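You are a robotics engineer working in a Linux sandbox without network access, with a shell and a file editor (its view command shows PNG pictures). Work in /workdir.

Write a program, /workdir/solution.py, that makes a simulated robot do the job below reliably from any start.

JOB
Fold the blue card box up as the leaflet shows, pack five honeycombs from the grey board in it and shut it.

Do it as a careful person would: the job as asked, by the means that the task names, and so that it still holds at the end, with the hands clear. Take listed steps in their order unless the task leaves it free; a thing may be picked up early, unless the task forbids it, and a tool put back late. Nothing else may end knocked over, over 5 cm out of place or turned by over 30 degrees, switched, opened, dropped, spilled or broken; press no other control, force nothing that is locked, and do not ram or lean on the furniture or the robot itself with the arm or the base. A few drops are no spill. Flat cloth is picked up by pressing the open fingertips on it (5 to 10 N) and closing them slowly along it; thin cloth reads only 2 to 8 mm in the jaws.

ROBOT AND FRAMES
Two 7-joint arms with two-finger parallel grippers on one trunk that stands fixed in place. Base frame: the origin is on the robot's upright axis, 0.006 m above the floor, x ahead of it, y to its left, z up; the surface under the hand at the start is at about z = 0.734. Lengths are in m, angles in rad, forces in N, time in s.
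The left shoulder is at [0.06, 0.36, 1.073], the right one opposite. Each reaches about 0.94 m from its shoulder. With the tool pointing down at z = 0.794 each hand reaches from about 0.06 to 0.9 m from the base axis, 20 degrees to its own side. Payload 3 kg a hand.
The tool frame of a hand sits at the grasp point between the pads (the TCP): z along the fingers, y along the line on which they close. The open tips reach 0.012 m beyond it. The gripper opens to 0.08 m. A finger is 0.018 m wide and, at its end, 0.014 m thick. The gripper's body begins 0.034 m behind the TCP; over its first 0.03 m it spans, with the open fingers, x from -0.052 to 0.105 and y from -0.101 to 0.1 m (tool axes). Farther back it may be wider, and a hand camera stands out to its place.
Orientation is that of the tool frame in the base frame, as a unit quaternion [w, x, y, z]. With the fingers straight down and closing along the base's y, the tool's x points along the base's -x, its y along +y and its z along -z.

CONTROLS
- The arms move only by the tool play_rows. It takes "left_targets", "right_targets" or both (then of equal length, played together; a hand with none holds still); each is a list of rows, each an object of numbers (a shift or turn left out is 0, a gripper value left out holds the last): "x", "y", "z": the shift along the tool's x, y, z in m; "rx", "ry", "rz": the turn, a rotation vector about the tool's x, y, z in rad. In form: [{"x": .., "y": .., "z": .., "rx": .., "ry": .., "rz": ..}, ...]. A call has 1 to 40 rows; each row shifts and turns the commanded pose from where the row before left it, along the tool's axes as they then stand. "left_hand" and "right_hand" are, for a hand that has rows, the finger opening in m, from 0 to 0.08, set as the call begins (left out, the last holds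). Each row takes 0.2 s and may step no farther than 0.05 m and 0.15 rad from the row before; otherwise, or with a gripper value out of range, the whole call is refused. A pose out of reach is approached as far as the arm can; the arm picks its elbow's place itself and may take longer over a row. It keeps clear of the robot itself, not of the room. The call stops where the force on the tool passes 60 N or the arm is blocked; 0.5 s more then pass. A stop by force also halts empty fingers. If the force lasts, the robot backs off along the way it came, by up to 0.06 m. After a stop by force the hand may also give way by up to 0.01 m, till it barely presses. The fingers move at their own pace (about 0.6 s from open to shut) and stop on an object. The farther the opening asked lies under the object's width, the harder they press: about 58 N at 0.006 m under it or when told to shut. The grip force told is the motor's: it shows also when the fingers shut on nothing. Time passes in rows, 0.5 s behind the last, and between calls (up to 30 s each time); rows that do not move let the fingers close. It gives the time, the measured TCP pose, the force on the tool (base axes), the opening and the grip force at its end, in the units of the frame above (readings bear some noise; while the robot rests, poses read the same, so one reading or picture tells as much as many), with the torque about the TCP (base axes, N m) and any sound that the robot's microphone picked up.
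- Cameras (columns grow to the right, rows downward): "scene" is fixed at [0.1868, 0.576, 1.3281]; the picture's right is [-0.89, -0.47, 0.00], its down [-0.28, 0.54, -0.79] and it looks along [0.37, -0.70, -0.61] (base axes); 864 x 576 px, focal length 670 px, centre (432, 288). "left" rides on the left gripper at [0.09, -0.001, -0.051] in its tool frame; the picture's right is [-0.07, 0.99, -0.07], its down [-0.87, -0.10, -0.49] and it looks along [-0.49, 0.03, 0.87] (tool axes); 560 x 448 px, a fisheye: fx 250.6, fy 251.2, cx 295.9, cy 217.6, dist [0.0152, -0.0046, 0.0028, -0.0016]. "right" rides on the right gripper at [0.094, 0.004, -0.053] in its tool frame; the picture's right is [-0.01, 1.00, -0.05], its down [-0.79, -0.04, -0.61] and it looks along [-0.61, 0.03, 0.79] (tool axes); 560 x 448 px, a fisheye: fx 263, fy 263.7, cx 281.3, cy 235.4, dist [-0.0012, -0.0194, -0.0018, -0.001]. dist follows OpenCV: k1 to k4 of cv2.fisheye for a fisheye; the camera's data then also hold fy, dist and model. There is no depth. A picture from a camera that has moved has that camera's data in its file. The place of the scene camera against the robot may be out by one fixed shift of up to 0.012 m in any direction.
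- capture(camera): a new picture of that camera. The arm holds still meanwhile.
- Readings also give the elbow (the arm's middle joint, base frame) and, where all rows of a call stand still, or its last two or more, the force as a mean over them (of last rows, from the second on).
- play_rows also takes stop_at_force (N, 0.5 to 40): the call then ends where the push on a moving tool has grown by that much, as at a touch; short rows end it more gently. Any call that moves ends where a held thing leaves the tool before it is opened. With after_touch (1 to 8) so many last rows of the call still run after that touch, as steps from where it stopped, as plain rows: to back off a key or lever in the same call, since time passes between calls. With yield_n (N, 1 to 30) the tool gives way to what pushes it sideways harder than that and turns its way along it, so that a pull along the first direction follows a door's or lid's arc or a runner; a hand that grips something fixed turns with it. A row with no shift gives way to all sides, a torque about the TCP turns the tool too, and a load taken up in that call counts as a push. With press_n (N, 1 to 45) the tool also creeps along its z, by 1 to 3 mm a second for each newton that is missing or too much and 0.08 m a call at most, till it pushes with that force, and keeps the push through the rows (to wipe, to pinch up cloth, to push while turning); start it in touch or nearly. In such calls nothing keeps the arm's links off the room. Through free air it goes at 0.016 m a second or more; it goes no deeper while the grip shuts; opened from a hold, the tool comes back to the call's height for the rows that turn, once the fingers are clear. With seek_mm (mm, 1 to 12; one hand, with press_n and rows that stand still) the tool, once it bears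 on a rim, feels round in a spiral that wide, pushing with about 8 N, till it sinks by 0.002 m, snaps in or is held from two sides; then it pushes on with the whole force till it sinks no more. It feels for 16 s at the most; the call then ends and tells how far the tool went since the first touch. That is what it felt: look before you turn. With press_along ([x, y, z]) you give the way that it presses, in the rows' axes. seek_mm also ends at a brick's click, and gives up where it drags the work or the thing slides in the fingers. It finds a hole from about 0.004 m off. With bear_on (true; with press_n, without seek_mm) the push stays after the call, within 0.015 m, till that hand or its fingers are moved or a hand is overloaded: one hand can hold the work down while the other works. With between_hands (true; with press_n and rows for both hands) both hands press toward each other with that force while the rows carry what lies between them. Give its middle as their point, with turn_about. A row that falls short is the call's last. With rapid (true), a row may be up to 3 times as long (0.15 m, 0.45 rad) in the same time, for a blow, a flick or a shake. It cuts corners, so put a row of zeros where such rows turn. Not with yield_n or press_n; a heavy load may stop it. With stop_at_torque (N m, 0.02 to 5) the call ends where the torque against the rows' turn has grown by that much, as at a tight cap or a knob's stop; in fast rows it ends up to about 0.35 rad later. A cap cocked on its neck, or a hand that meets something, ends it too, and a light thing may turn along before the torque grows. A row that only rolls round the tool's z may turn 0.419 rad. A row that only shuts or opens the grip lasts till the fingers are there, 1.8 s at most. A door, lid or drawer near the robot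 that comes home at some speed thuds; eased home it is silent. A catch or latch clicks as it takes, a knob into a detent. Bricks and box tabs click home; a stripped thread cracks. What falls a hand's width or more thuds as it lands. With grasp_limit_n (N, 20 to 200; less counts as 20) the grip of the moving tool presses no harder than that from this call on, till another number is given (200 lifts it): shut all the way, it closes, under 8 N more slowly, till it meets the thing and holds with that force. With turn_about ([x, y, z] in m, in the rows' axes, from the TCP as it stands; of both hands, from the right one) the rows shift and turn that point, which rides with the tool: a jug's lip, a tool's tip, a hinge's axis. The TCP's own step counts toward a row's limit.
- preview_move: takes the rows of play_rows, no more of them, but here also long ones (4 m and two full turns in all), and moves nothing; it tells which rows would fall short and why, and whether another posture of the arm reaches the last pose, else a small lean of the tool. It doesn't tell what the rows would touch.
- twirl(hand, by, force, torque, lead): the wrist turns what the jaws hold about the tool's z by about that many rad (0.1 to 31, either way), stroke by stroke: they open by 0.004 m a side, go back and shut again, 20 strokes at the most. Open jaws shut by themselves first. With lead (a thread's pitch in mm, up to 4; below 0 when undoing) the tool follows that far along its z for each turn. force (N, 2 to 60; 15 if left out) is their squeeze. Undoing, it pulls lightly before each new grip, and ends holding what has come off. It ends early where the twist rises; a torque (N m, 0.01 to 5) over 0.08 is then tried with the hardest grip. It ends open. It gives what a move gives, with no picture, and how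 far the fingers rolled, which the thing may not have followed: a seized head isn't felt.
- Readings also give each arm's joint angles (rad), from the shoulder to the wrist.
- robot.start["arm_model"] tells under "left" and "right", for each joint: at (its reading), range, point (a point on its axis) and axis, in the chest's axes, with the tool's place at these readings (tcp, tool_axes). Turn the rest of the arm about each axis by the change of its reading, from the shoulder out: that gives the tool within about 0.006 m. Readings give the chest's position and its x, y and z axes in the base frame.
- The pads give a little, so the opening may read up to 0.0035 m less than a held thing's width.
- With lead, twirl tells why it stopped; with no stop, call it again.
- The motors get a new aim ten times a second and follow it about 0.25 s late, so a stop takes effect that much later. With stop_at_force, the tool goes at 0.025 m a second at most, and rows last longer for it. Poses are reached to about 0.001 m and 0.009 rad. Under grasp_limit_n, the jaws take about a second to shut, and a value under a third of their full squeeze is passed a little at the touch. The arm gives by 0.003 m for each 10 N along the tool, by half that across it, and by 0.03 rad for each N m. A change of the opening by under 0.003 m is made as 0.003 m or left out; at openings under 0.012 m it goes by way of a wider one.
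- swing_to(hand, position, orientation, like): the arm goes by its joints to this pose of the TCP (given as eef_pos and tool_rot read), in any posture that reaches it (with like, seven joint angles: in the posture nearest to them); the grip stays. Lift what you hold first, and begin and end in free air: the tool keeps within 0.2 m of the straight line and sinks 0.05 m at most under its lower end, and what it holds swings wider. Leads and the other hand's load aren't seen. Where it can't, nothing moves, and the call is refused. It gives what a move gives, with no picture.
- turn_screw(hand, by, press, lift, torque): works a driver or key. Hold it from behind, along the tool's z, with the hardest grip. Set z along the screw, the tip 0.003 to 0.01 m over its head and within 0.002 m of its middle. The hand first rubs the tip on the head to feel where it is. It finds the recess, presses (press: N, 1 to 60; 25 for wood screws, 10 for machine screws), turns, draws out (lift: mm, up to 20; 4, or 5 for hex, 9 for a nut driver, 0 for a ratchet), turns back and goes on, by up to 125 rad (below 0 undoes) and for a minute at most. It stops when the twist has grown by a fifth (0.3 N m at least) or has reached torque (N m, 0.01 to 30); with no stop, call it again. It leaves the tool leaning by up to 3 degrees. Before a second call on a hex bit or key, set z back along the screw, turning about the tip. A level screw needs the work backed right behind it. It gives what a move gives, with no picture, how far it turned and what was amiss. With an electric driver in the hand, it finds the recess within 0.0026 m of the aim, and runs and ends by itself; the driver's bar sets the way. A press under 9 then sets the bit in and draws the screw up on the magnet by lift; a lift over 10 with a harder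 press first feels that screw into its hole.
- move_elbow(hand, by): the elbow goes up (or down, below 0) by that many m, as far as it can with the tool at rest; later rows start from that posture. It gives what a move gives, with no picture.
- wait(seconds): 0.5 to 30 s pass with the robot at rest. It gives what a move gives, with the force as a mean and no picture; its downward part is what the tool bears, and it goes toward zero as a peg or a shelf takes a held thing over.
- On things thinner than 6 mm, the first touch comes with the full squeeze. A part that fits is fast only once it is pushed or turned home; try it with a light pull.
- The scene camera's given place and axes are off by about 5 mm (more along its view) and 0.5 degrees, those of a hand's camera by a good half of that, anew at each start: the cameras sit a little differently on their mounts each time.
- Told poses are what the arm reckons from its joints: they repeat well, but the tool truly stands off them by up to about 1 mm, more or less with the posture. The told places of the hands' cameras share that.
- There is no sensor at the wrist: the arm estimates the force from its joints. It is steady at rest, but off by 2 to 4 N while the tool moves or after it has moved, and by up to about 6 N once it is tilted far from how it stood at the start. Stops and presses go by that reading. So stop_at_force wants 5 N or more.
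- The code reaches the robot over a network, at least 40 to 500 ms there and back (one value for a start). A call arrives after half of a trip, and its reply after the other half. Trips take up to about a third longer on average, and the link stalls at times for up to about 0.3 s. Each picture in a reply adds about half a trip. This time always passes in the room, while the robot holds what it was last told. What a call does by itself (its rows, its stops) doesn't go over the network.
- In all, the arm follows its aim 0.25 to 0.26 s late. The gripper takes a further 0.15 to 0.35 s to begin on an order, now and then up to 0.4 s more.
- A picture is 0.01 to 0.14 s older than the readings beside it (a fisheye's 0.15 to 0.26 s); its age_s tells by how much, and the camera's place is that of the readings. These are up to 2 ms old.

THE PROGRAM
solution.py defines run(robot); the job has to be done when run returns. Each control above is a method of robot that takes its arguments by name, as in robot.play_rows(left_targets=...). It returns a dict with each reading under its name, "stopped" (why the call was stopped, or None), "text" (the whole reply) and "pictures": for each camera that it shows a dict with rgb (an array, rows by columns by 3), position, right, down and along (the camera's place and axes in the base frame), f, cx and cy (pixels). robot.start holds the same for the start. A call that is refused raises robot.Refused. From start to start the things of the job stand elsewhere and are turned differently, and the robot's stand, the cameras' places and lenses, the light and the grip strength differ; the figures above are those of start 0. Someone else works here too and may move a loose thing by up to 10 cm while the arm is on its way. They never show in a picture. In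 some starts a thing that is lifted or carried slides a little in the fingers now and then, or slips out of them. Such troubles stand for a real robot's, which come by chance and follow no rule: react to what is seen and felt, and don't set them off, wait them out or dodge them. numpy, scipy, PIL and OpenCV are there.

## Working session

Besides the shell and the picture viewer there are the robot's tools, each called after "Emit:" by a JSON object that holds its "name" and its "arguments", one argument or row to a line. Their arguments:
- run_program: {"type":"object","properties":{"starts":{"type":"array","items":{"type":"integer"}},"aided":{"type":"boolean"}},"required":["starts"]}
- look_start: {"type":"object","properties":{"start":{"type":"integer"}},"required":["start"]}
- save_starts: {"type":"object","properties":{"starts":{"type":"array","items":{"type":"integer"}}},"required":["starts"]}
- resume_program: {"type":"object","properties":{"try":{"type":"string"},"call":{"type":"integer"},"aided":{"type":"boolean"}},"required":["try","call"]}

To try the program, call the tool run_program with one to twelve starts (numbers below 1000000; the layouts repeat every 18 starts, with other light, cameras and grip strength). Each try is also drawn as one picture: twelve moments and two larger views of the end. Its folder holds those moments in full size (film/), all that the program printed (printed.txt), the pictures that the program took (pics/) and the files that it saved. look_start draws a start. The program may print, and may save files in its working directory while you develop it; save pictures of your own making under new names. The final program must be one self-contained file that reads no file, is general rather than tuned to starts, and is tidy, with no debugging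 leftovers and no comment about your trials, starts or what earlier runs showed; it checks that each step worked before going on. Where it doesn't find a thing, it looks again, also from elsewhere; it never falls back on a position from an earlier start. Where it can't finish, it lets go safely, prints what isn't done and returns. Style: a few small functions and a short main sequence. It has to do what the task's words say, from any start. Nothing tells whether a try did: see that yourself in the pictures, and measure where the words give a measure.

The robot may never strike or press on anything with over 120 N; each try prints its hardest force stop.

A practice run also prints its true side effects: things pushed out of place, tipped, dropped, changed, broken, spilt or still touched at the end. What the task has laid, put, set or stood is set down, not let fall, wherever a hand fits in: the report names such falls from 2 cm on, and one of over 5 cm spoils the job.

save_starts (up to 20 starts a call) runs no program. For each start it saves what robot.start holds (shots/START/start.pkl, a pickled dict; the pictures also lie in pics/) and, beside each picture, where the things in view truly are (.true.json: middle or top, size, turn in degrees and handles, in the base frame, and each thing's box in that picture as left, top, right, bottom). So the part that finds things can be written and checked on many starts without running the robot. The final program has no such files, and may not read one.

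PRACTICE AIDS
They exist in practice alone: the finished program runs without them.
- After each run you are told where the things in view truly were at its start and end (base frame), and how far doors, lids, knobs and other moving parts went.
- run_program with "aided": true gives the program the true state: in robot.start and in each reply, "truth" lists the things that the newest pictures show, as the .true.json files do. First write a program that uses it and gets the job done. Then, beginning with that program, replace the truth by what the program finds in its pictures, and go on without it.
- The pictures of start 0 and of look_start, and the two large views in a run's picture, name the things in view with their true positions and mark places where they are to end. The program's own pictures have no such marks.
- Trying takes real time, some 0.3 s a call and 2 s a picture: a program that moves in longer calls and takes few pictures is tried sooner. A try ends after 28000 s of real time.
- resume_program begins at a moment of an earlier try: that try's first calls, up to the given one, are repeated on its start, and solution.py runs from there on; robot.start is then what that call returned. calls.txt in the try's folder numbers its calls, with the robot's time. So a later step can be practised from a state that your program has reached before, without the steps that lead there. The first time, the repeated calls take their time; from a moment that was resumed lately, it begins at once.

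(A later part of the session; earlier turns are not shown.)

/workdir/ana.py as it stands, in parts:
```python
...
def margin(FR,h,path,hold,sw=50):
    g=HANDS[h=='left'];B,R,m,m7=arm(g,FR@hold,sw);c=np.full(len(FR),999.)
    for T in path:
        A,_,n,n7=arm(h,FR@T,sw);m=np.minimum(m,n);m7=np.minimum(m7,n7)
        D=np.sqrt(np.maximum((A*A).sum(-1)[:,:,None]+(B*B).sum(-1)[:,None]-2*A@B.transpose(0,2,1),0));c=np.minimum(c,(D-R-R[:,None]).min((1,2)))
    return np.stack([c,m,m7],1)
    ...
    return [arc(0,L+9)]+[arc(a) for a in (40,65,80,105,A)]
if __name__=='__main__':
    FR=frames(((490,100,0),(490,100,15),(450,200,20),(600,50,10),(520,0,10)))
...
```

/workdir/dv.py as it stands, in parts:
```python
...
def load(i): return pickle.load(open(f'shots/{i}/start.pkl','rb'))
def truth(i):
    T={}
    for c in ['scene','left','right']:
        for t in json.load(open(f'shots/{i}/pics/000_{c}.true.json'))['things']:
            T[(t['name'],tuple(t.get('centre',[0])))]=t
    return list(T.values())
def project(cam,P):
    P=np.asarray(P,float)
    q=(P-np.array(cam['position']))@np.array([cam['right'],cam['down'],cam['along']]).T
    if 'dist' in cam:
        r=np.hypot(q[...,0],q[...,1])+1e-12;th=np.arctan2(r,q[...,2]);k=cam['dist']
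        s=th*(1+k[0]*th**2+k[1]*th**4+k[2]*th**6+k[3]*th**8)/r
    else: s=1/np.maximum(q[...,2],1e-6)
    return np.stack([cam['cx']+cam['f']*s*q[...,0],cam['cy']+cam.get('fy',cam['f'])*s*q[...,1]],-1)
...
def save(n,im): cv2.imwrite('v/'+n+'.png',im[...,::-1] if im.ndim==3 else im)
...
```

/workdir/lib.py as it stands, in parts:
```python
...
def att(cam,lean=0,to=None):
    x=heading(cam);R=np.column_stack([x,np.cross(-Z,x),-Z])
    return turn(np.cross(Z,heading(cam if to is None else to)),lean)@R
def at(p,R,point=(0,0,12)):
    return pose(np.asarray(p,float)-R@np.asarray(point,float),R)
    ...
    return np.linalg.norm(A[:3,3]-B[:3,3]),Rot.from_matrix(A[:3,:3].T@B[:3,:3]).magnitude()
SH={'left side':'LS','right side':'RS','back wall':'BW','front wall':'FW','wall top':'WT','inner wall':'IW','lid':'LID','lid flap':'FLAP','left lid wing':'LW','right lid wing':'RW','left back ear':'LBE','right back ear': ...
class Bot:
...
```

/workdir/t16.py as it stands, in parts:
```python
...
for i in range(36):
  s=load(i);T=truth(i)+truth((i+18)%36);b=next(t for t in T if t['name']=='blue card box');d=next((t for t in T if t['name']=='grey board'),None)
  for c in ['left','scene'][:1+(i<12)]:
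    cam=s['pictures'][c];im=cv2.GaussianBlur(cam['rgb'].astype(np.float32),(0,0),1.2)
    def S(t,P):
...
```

View /workdir/v/a.png

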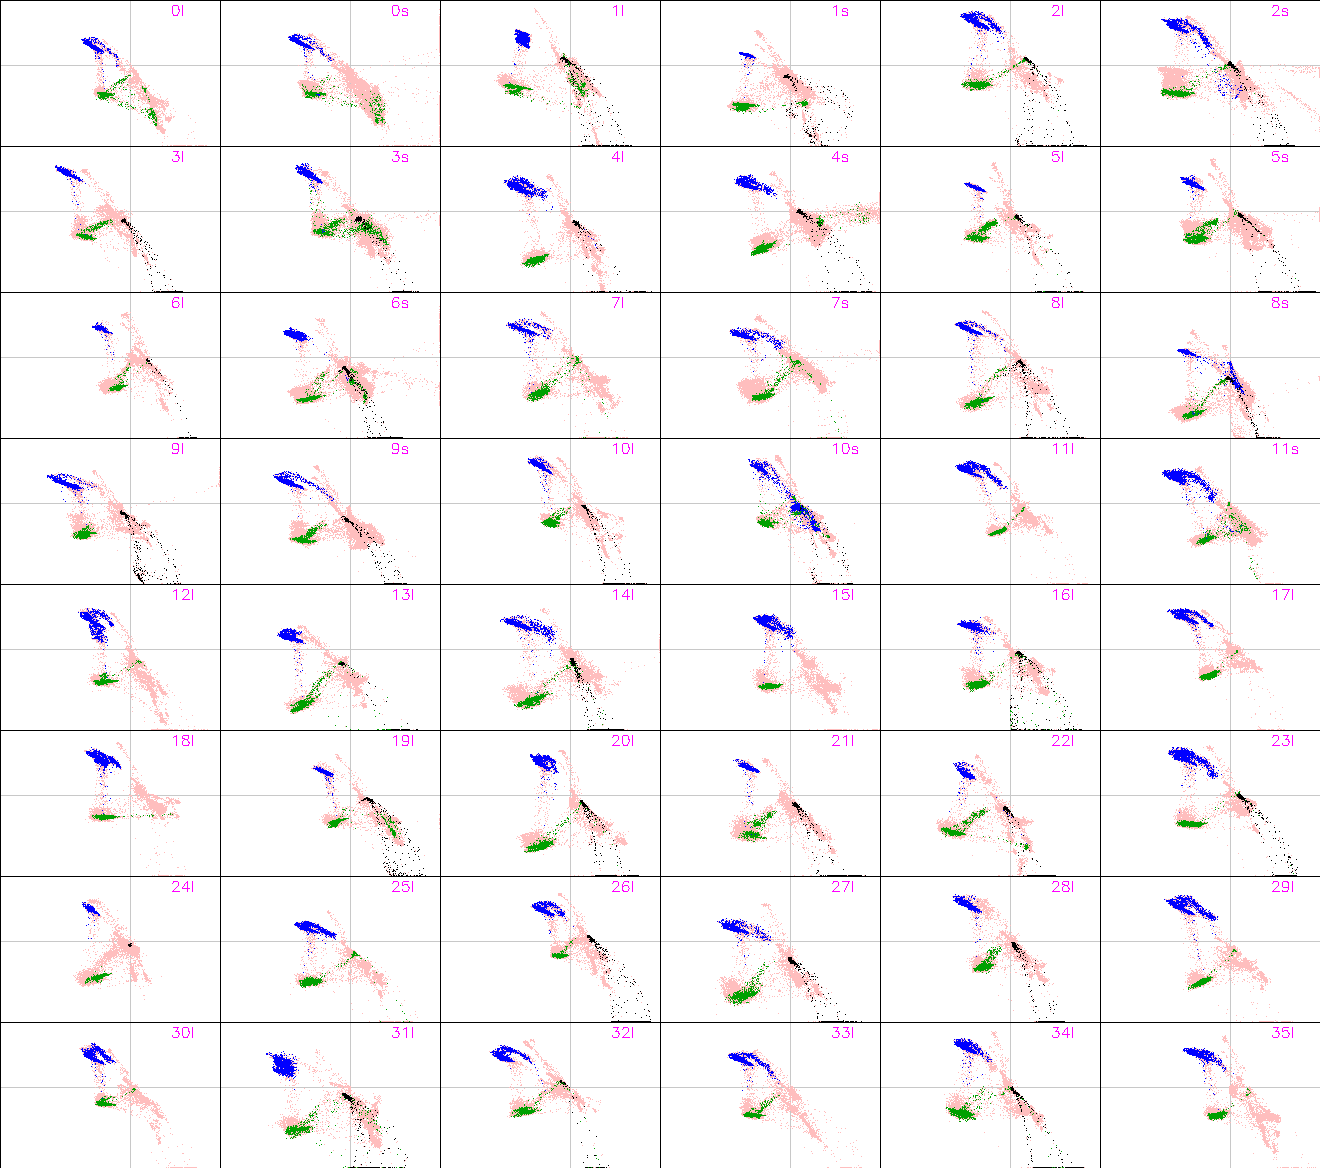

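```bash
mkdir -p /workdir/src && cd /workdir && cat > src/a_geo.py <<'EOF'
"""Fold the blue card box, pack five honeycombs into it and shut it.

Lengths are in mm, angles in degrees, and poses are 4x4 matrices. The box frame lies on the
table under the middle of the box's floor, with u to the right, v toward the lid and z up.
"""
from itertools import product

import cv2
import numpy as np
from scipy import ndimage
from scipy.optimize import least_squares
from scipy.spatial.transform import Rotation

LEFT, RIGHT = HANDS = "left", "right"
SIGN = {LEFT: -1, RIGHT: 1}
SHOULDER = {LEFT: np.array([60, 360, 1073]), RIGHT: np.array([60, -360, 1073])}
ELBOW_OUT = [-0.8, 1.2, 1.3, 2.3, -1.45, 1.15, -0.2]  # a posture that keeps the wrists apart
TIP, HEEL = (0, 0, 12), (-9, 0, 12)  # fingertips: their middle, their edge opposite the camera
Z = np.array([0, 0, 1.0])


class Stuck(Exception):
    """A step can't be completed."""


# ---------------------------------------------------------------- poses

def heading(angle):
    return np.array([np.cos(np.radians(angle)), np.sin(np.radians(angle)), 0])


def turn(axis, angle):
    return Rotation.from_rotvec(np.radians(angle) * np.asarray(axis, float)).as_matrix()


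def pose(place, rotation=np.eye(3), point=(0, 0, 0)):
    """The pose with this rotation that puts its own point at the place."""
    matrix = np.eye(4)
    matrix[:3, :3], matrix[:3, 3] = rotation, place - rotation @ point
    return matrix


def level(x, y, z, yaw):
    return pose([x, y, z], turn(Z, yaw))


def tool(place, camera, lean=0, toward=None, point=TIP):
    """A hand pointing down with its camera at a heading, leaning toward it or another heading."""
    down = np.column_stack([heading(camera), heading(camera - 90), -Z])
    axis = heading(90 + (camera if toward is None else toward))
    return pose(place, turn(axis, lean) @ down, point)


def carry(frames, points):
    """Points given in a frame, or in each of many frames, in the outer frame."""
    return points @ np.swapaxes(frames[..., :3, :3], -1, -2) + frames[..., None, :3, 3]


def between(a, b):
    """Shift and rotation vector (rad) from pose a to pose b, along a's axes."""
    step = np.linalg.inv(a) @ b
    return step[:3, 3], Rotation.from_matrix(step[:3, :3]).as_rotvec()


def blend(a, b, share):
    shift, spin = between(a, b)
    return a @ pose(shift * share, Rotation.from_rotvec(spin * share).as_matrix())


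# ---------------------------------------------------------------- the card

def blank():
    """Panels of the flat blank: parent, point on the crease, heading away from it, outline."""
    def both(*half):
        return [*half, *((-u, v) for u, v in half[::-1])]

    panels = {
        "floor": (None, (0, 0), 0, both((81.5, -76.5), (81.5, 76.5))),
        "front": ("floor", (0, -76.5), 270, both((83, -121.7), (83, -76.5))),
        "top": ("front", (0, -121.7), 270, both((79.5, -128.4), (79.5, -121.7))),
        "inner": ("top", (0, -128.4), 270, both((29, -171.3), (29, -174), (62, -174),
                                                (62, -171.3), (76.5, -171.3), (79, -128.4))),
        "back": ("floor", (0, 76.5), 90, both((81, 76.5), (81, 121.5))),
        "lid": ("back", (0, 121.5), 90, both((77.2, 121.5), (77.2, 264.5))),
        "flap": ("lid", (0, 264.5), 90, both((73, 264.5), (73, 286), (60.5, 302)))}
    pairs = {
        "side": ("floor", (81.5, 0), 0,
                 [(81.5, -73.3), (126.5, -73.3), (126.5, 73.3), (81.5, 73.3)]),
        "back ear": ("{} side", (100, 73.3), 90,
                     [(83, 73.3), (125.3, 73.3), (125.3, 107), (115.5, 124.5), (83, 124.5)]),
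        "front ear": ("{} side", (100, -73.3), 270,
                      [(83, -132.5), (115.5, -132.5), (125.3, -112), (125.3, -73.3), (83, -73.3)]),
        "wing": ("lid", (77.2, 0), 0, [(77.2, 126), (87, 131), (96, 139), (105, 151),
                                       (114.5, 170), (114.5, 245), (77.2, 258)])}
    for (name, (parent, (u, v), away, outline)), (side, s) in product(pairs.items(), SIGN.items()):
        panels[f"{side} {name}"] = (parent.format(side), (s * u, v), 90 + s * (away - 90),
                                    [(s * a, b) for a, b in outline[::s]])
    return panels


PANELS = blank()


def edges(folds, spacing=6):
    """Points along the panels' edges and their outward normals, with creases at these angles."""
    frames, points, normals = {None: np.eye(4)}, [], []
    for name, (parent, crease, away, outline) in PANELS.items():
        hinge, corners = np.r_[crease, 1.5], np.insert(np.array(outline, float), 2, 2.3, axis=1)
        frame = frames[parent] @ pose(hinge, turn(heading(away - 90), folds.get(name, 0)), hinge)
        frames[name], corners = frame, carry(frame, corners)
        for a, side in zip(corners, np.roll(corners, -1, 0) - corners):
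            count = round(np.linalg.norm(side) / spacing)
            points += [a + side * (i + 0.5) / count for i in range(count)]
            normals += [np.cross(side, frame[:3, 2]) / np.linalg.norm(side)] * count
    return np.array(points), np.array(normals)
EOF
cat > src/b_see.py <<'EOF'


# ---------------------------------------------------------------- seeing

def colours(rgb):
    """Two layers: card (+1) against table (-1) with 0 for all else, and honeycomb (1)."""
    smooth = cv2.GaussianBlur(np.float32(rgb), (0, 0), 1) + 3
    chroma = np.log(smooth[..., ::2] / smooth[..., 1:2])
    lit = chroma[smooth[..., 1] > 35]
    green, blue = -lit.sum(1), lit[:, 1] - lit[:, 0]
    table = np.median(lit[green >= np.percentile(green, 80)], axis=0)
    card = np.median(lit[blue >= np.percentile(blue, 98)], axis=0)
    card = [min(card[0], table[0]), max(card[1], table[1] + 0.35)]
    share = np.maximum(chroma @ np.linalg.pinv([card, table]), 0)
    known = (share.sum(2) > 0.45) & (smooth[..., 1] > 15)
    wax = (chroma[..., 0] > 0.05) & (chroma[..., 1] < table[1] - 0.25) & (smooth[..., 0] > 45)
    return np.float32(np.clip(share @ [2.5, -2.5], -1, 1) * known), np.float32(wax)


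class View:
    """A picture that can be asked what it shows at points of the room."""

    def __init__(self, name, picture, mounts):
        self.name, self.lens, self.mounts = name, picture, mounts
        self.eye = np.array(picture["position"]) * 1000
        self.axes = np.array([picture["right"], picture["down"], picture["along"]]).T
        self.card, self.wax = colours(picture["rgb"])

    def shows(self, layer, points):
        error, lens = self.mounts[self.name], self.lens
        rays = ((points - self.eye) @ self.axes - error[:3]) @ turn(error[3:], 0.1)
        radius = np.hypot(rays[..., 0], rays[..., 1]) + 1e-9
        angle = np.arctan2(radius, np.maximum(rays[..., 2], 1e-3))
        bent = angle * np.polyval([*lens["dist"][::-1], 1], angle ** 2) if "dist" in lens \
            else np.tan(angle)
        row = lens["cy"] + lens.get("fy", lens["f"]) * rays[..., 1] * bent / radius
        column = lens["cx"] + lens["f"] * rays[..., 0] * bent / radius
        return ndimage.map_coordinates(layer, [row, column], order=1)


def match(views, frames, folds, reach, spacing=6):
    """How many mm of the box's outline the views confirm, less those that they refute."""
    points, normals = edges(folds, spacing)
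    total = 0
    for view in views:
        inner, outer = (view.shows(view.card, carry(frames, points + d * normals))
                        for d in (-reach, reach))
        total += ((inner > 0.5) & (outer < -0.5)).sum(-1) - (inner < -0.5).sum(-1)
    return total * spacing


def search(views, folds, middle, span, yaws):
    """The box's rough place (x, y, z, yaw), tried on a grid about a guess of the card's middle."""
    steps = np.arange(-span, span + 1, 12)
    places = [np.r_[middle + [dx, dy, 0] - 65 * heading(yaw + 90), yaw]
              for yaw, dx, dy in product(yaws, steps, steps)]
    frames = np.array([level(*place) for place in places])
    return places[np.argmax(match(views, frames, folds, 10, 30))]


def refine(views, folds, place, cameras=()):
    """Fit the box's place, and the mounts of these cameras, to the edges of the card."""
    points, normals = edges(folds)

    def profiles(values, reach):
        views[0].mounts.update(zip(cameras, values[3:].reshape(-1, 6)))
        strips = points[:, None] + normals[:, None] * np.linspace(-reach, reach, 9)[:, None]
        strips = carry(level(*place + np.insert(values[:3], 2, 0)), strips)
        return np.vstack([view.shows(view.card, strips) for view in views])

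    def misfit(values, reach, good):
        return np.r_[profiles(values, reach)[good].mean(1) * reach, values * 0.3]

    def slopes(values, *args):
        return np.transpose([misfit(values + d, *args) - misfit(values - d, *args)
                             for d in np.eye(len(values)) * 0.1]) / 0.2

    values = np.zeros(3 + 6 * len(cameras))
    for reach in 14, 8, 5:
        across = profiles(values, reach)
        good = (across[:, 0] > 0.5) & (across[:, -1] < -0.5)
        values = least_squares(misfit, values, slopes, loss="soft_l1", max_nfev=12, ftol=1e-3,
                               args=(reach, good)).x
    profiles(values, 5)
    return place + np.insert(values[:3], 2, 0)


CELL, CORNER = 5, np.array([100, -700, 0])


def table_grid(z):
    return CORNER + np.stack([*np.mgrid[:200, :300] * CELL, np.full((200, 300), z)], -1)


def find_blank(views, z):
    grid = table_grid(z)
    blue = np.any([view.shows(view.card, grid) > 0.5 for view in views], axis=0)
    middle = grid.reshape(-1, 3)[ndimage.gaussian_filter(blue * 1.0, 110 / CELL).argmax()]
    return refine(views, {}, search(views, {}, middle, 60, range(-230, 130, 5)))
EOF
cat > t17.py <<'EOF'
import time
from dv import load,truth,grid,save
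exec(open('src/a_geo.py').read()+open('src/b_see.py').read())
def true_place(T):
    g=lambda n:next((np.array(t['centre'])*1000 for t in T if t['name']=='blue card box'+n),None)
    c=g('');yaw=next(t['yaw'] for t in T if t['name']=='blue card box')
    a=g(' lid flap');a=g(' lid') if a is None else a;b=g(' inner wall');b=c if b is None else b
    if a is not None: yaw=np.degrees(np.arctan2(-(a-b)[0],(a-b)[1]))
    return np.r_[c-[0,0,1.5],yaw]
if __name__=='__main__':
  L=[];E=[];R=[];t0=time.time();P,N=edges({})
  for i in range(36):
    s=load(i);tp=true_place(truth(i));M={c:np.zeros(6) for c in s['pictures']}
    V=[View(c,p,M) for c,p in s['pictures'].items()]
    p=find_blank(V,740);e0=p-tp
    v=[x for x in V if x.name=='left'];p[2]=tp[2];p=refine(v,{},p);E.append(np.r_[e0[[0,1,3]],(p-tp)[[0,1,3]],match(v,level(*p),{},5)])
    p=refine(v,{},p,['left']);S=v[0].shows(v[0].card,carry(level(*p),P[:,None]+N[:,None]*np.linspace(-6,6,25)[:,None]));R.append(np.where((S[:,0]>.5)&(S[:,-1]<-.5),S.mean(1)*6.25,np.nan))
    if i%3==1:
        for x in V:
            if x.name!='right':
                im=np.dstack([x.wax*255,np.maximum(-x.card,0)*150+x.wax*160+np.maximum(x.card,0)*120,np.maximum(x.card,0)*255]).astype(np.uint8);L.append(cv2.resize(im,(220,170),interpolation=cv2.INTER_AREA))
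  np.set_printoptions(precision=1,suppress=True,linewidth=200);E=np.array(E);print(time.time()-t0,'max',abs(E).max(0),'std',E.std(0),'mean',E.mean(0),E[:,-1].min())
  R=np.array(R);im=np.full((680,400,3),255,np.uint8);f=lambda p:(int(200+p[0]*1.35),int(430-p[1]*1.35))
  for p,n,r in zip(P,N,R.T):
    cv2.circle(im,f(p),1,(0,0,0))
    if np.isfinite(r).sum()>10:cv2.line(im,f(p),f(p+n*np.nanmedian(r)*8),(255,0,0))
  save('a',np.hstack([grid(L,6),im]))
EOF
python t17.py
```

```text
118.47186350822449 max [  10.    17.2    2.3    8.2    5.9    0.7 1410. ] std [  4.8   5.2   0.7   3.1   2.1   0.4 268. ] mean [   0.6   -1.9   -0.1    0.3   -2.     0.1 1006.7] 492.0
```

View /workdir/v/a.png

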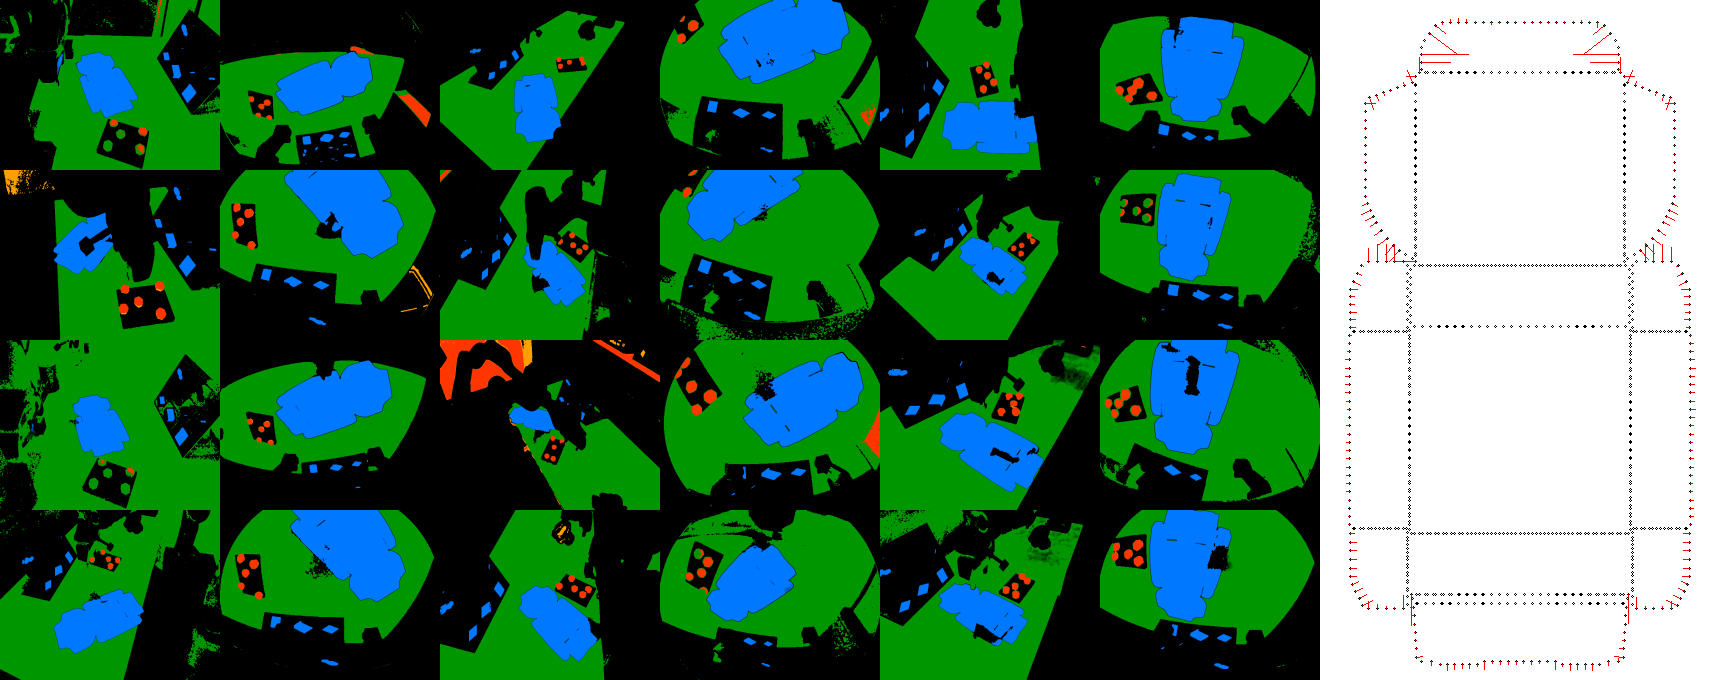

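```bash
cd /workdir && sed -i 's/both((73, 264.5), (73, 286), (60.5, 302))/both((73, 264.5), (60.5, 302))/' src/a_geo.py && cat > t18.py <<'EOF'
from ana import *
A=range(-90,91,15);print(list(A))
for sep,lean in (170,8),(210,8),(260,8):
  print(sep,lean)
  for x,y in (420,280),(420,0),(500,-120),(520,130),(620,0),(640,200):
    m=margin(frames([(x,y,a) for a in A]),'left',[at([0,sep/2,3],att(90,lean))],at([0,-sep/2,3],att(270,lean)))
    print((x,y),' '.join(f'{c:4.0f}' if min(r,q)>0 else '   .' for c,r,q in m))
EOF
python t18.py
```

```text
[-90, -75, -60, -45, -30, -15, 0, 15, 30, 45, 60, 75, 90]
170 8
(420, 280)   15   28   49   76  106  117  117  117  117    .    .    .    .
(420, 0)   38   65   97  117  117  117  117  117  117  117   97   65   38
(500, -120)   23   48   81  116  117  117  117  117  117   95   63   37   19
(520, 130)   16   32   58   89  117  117  117  117  117  112   75   43   19
(620, 0)    .   22   46   79  114  117  117  117  116   79   46   22    .
(640, 200)   -2   13   27   53   85  117  117  117    .    .    .    .    .
210 8
(420, 280)   51   64   81  105  134  157  157  157    .    .    .    .    .
(420, 0)   67   96  127  157  157  157  157  157  157  157  127   96   67
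(500, -120)   58   80  111  147  157  157  157  157  157  124   94   70   56
(520, 130)   54   66   89  118  151  157  157  157  157  143  106   75    .
(620, 0)    .   57   78  109  146  157  157  157  146  109   78   57    .
(640, 200)   24   51   62   84  115  150  157  157    .    .    .    .    .
260 8
(420, 280)   85  109  124  145  172  202  207  207    .    .    .    .    .
(420, 0)    .  136  166  199  207  207  207  207  207  200  166  136    .
(500, -120)    .  122  151  188  207  207  207  207  197  163  135  114   89
(520, 130)   90  111  130  158  191  207  207  207  207  183  146  117    .
(620, 0)    .    .  120  149  186  207  207  207  186  149  120    .    .
(640, 200)   48   90  107  126  155  190  207  207    .    .    .    .    .
```

```bash
cd /workdir && cat > t19.py <<'EOF'
from dv import *
from lib import heading
from itertools import combinations
for i in range(18):
    T={(t['name'],tuple(t.get('centre',[0]))):t for t in truth(i)+truth(i+18)};H=[t for t in T.values() if t['name']=='honeycomb']
    P=np.array([t['centre'] for t in H])*1000;w=H[0]['size'][0]*1000
    d=np.linalg.norm(P[:,:2]-[60,-360],axis=1);dl=np.linalg.norm(P[:,:2]-[60,360],axis=1)
    pts=[np.array([p+w/2*heading(t['yaw']+60*k)+s*w*.289*heading(t['yaw']+60*k+90) for k in range(6) for s in np.linspace(-1,1,9)]) for p,t in zip(P,H)]
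    left=list(range(len(H)));cl=[]
    while len(left)>1:
        def c(j,k):
            Q=np.vstack([pts[m] for m in left if m!=j])-P[j];a=H[j]['yaw']+60*k
            return np.maximum(abs(Q@heading(a))-w/2-14,abs(Q@heading(a+90))-9).min()
        v,j=max((c(j,k),j) for j in left for k in range(3));left.remove(j);cl.append(round(v))
    print(i,len(H),w,'right',np.sort(d).round(),'left',dl[d.argsort()][:3].round(),'clear',cl,{t['tilt'] for t in H})
print(np.round(load(0)['arm_model']['right']['range'],2).tolist())
EOF
python t19.py; grep -h "out of reach" runs/037*/printed.txt | cut -c1-400 | head -3
```

```text
0 5 38.0 right [444. 469. 489. 525. 533.] left [853. 744. 810.] clear [43, 51, 32, 25] {0}
1 5 34.0 right [512. 554. 571. 637. 665.] left [860. 804. 860.] clear [38, 35, 66, 28] {0}
2 6 38.0 right [495. 530. 544. 554. 623. 623.] left [683. 748. 662.] clear [33, 37, 32, 131, -8] {0}
3 5 37.0 right [547. 563. 614. 669. 687.] left [591. 541. 629.] clear [36, 43, 32, 24] {0}
4 5 36.0 right [275. 299. 375. 436. 459.] left [767. 821. 791.] clear [42, 52, 127, 24] {0}
5 5 35.0 right [402. 451. 463. 523. 565.] left [655. 729. 638.] clear [52, 39, 37, 36] {0}
6 6 37.0 right [392. 404. 436. 436. 466. 468.] left [694. 572. 661.] clear [39, 35, 28, 22, -8] {0}
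7 5 38.0 right [540. 550. 562. 594. 622.] left [816. 707. 763.] clear [26, 24, 70, 22] {0}
8 6 37.0 right [537. 587. 602. 603. 647. 691.] left [730. 806. 754.] clear [24, 23, 39, 22, -8] {0}
9 7 35.0 right [482. 482. 488. 551. 552. 611. 620.] left [576. 575. 641.] clear [22, 19, 42, -8, 42, -8] {0}
10 7 33.0 right [462. 521. 527. 527. 572. 645. 645.] left [714. 681. 751.] clear [63, 34, 35, -8, 90, -8] {0}
11 5 34.0 right [439. 484. 502. 514. 567.] left [705. 750. 693.] clear [33, 53, 22, 40] {0}
12 5 34.0 right [406. 434. 449. 502. 559.] left [758. 832. 794.] clear [62, 59, 21, 19] {0}
13 5 39.0 right [274. 321. 354. 364. 444.] left [734. 717. 777.] clear [43, 66, 30, 20] {0}
14 5 35.0 right [399. 419. 452. 511. 518.] left [699. 651. 718.] clear [28, 25, 31, 24] {0}
15 5 37.0 right [450. 486. 499. 550. 552.] left [513. 665. 607.] clear [50, 77, 19, 34] {0}
16 5 35.0 right [373. 404. 448. 458. 502.] left [689. 733. 654.] clear [17, 60, 13, 32] {0}
17 5 38.0 right [381. 399. 460. 498. 545.] left [672. 729. 718.] clear [42, 44, 29, 26] {0}
[[-2.86, 2.86], [-1.73, 1.73], [-2.86, 2.86], [0.1, 3.04], [-2.86, 2.86], [-0.58, 3.12], [-3.65, 2.08]]
  extra {'left hand out of reach, approached as far as the arm can': "row 1 (row 1: the arm would meet the robot's body; short by 0.035 m and 0.0 rad)"}
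  extra {'left hand out of reach, approached as far as the arm can': "row 1 (row 1: the arm would meet the robot's body; short by 0.037 m and 0.0 rad)"}
  extra {'left hand out of reach, approached as far as the arm can': "row 1 (row 1: the arm would meet the robot's body; short by 0.03 m and 0.0 rad)"}
```

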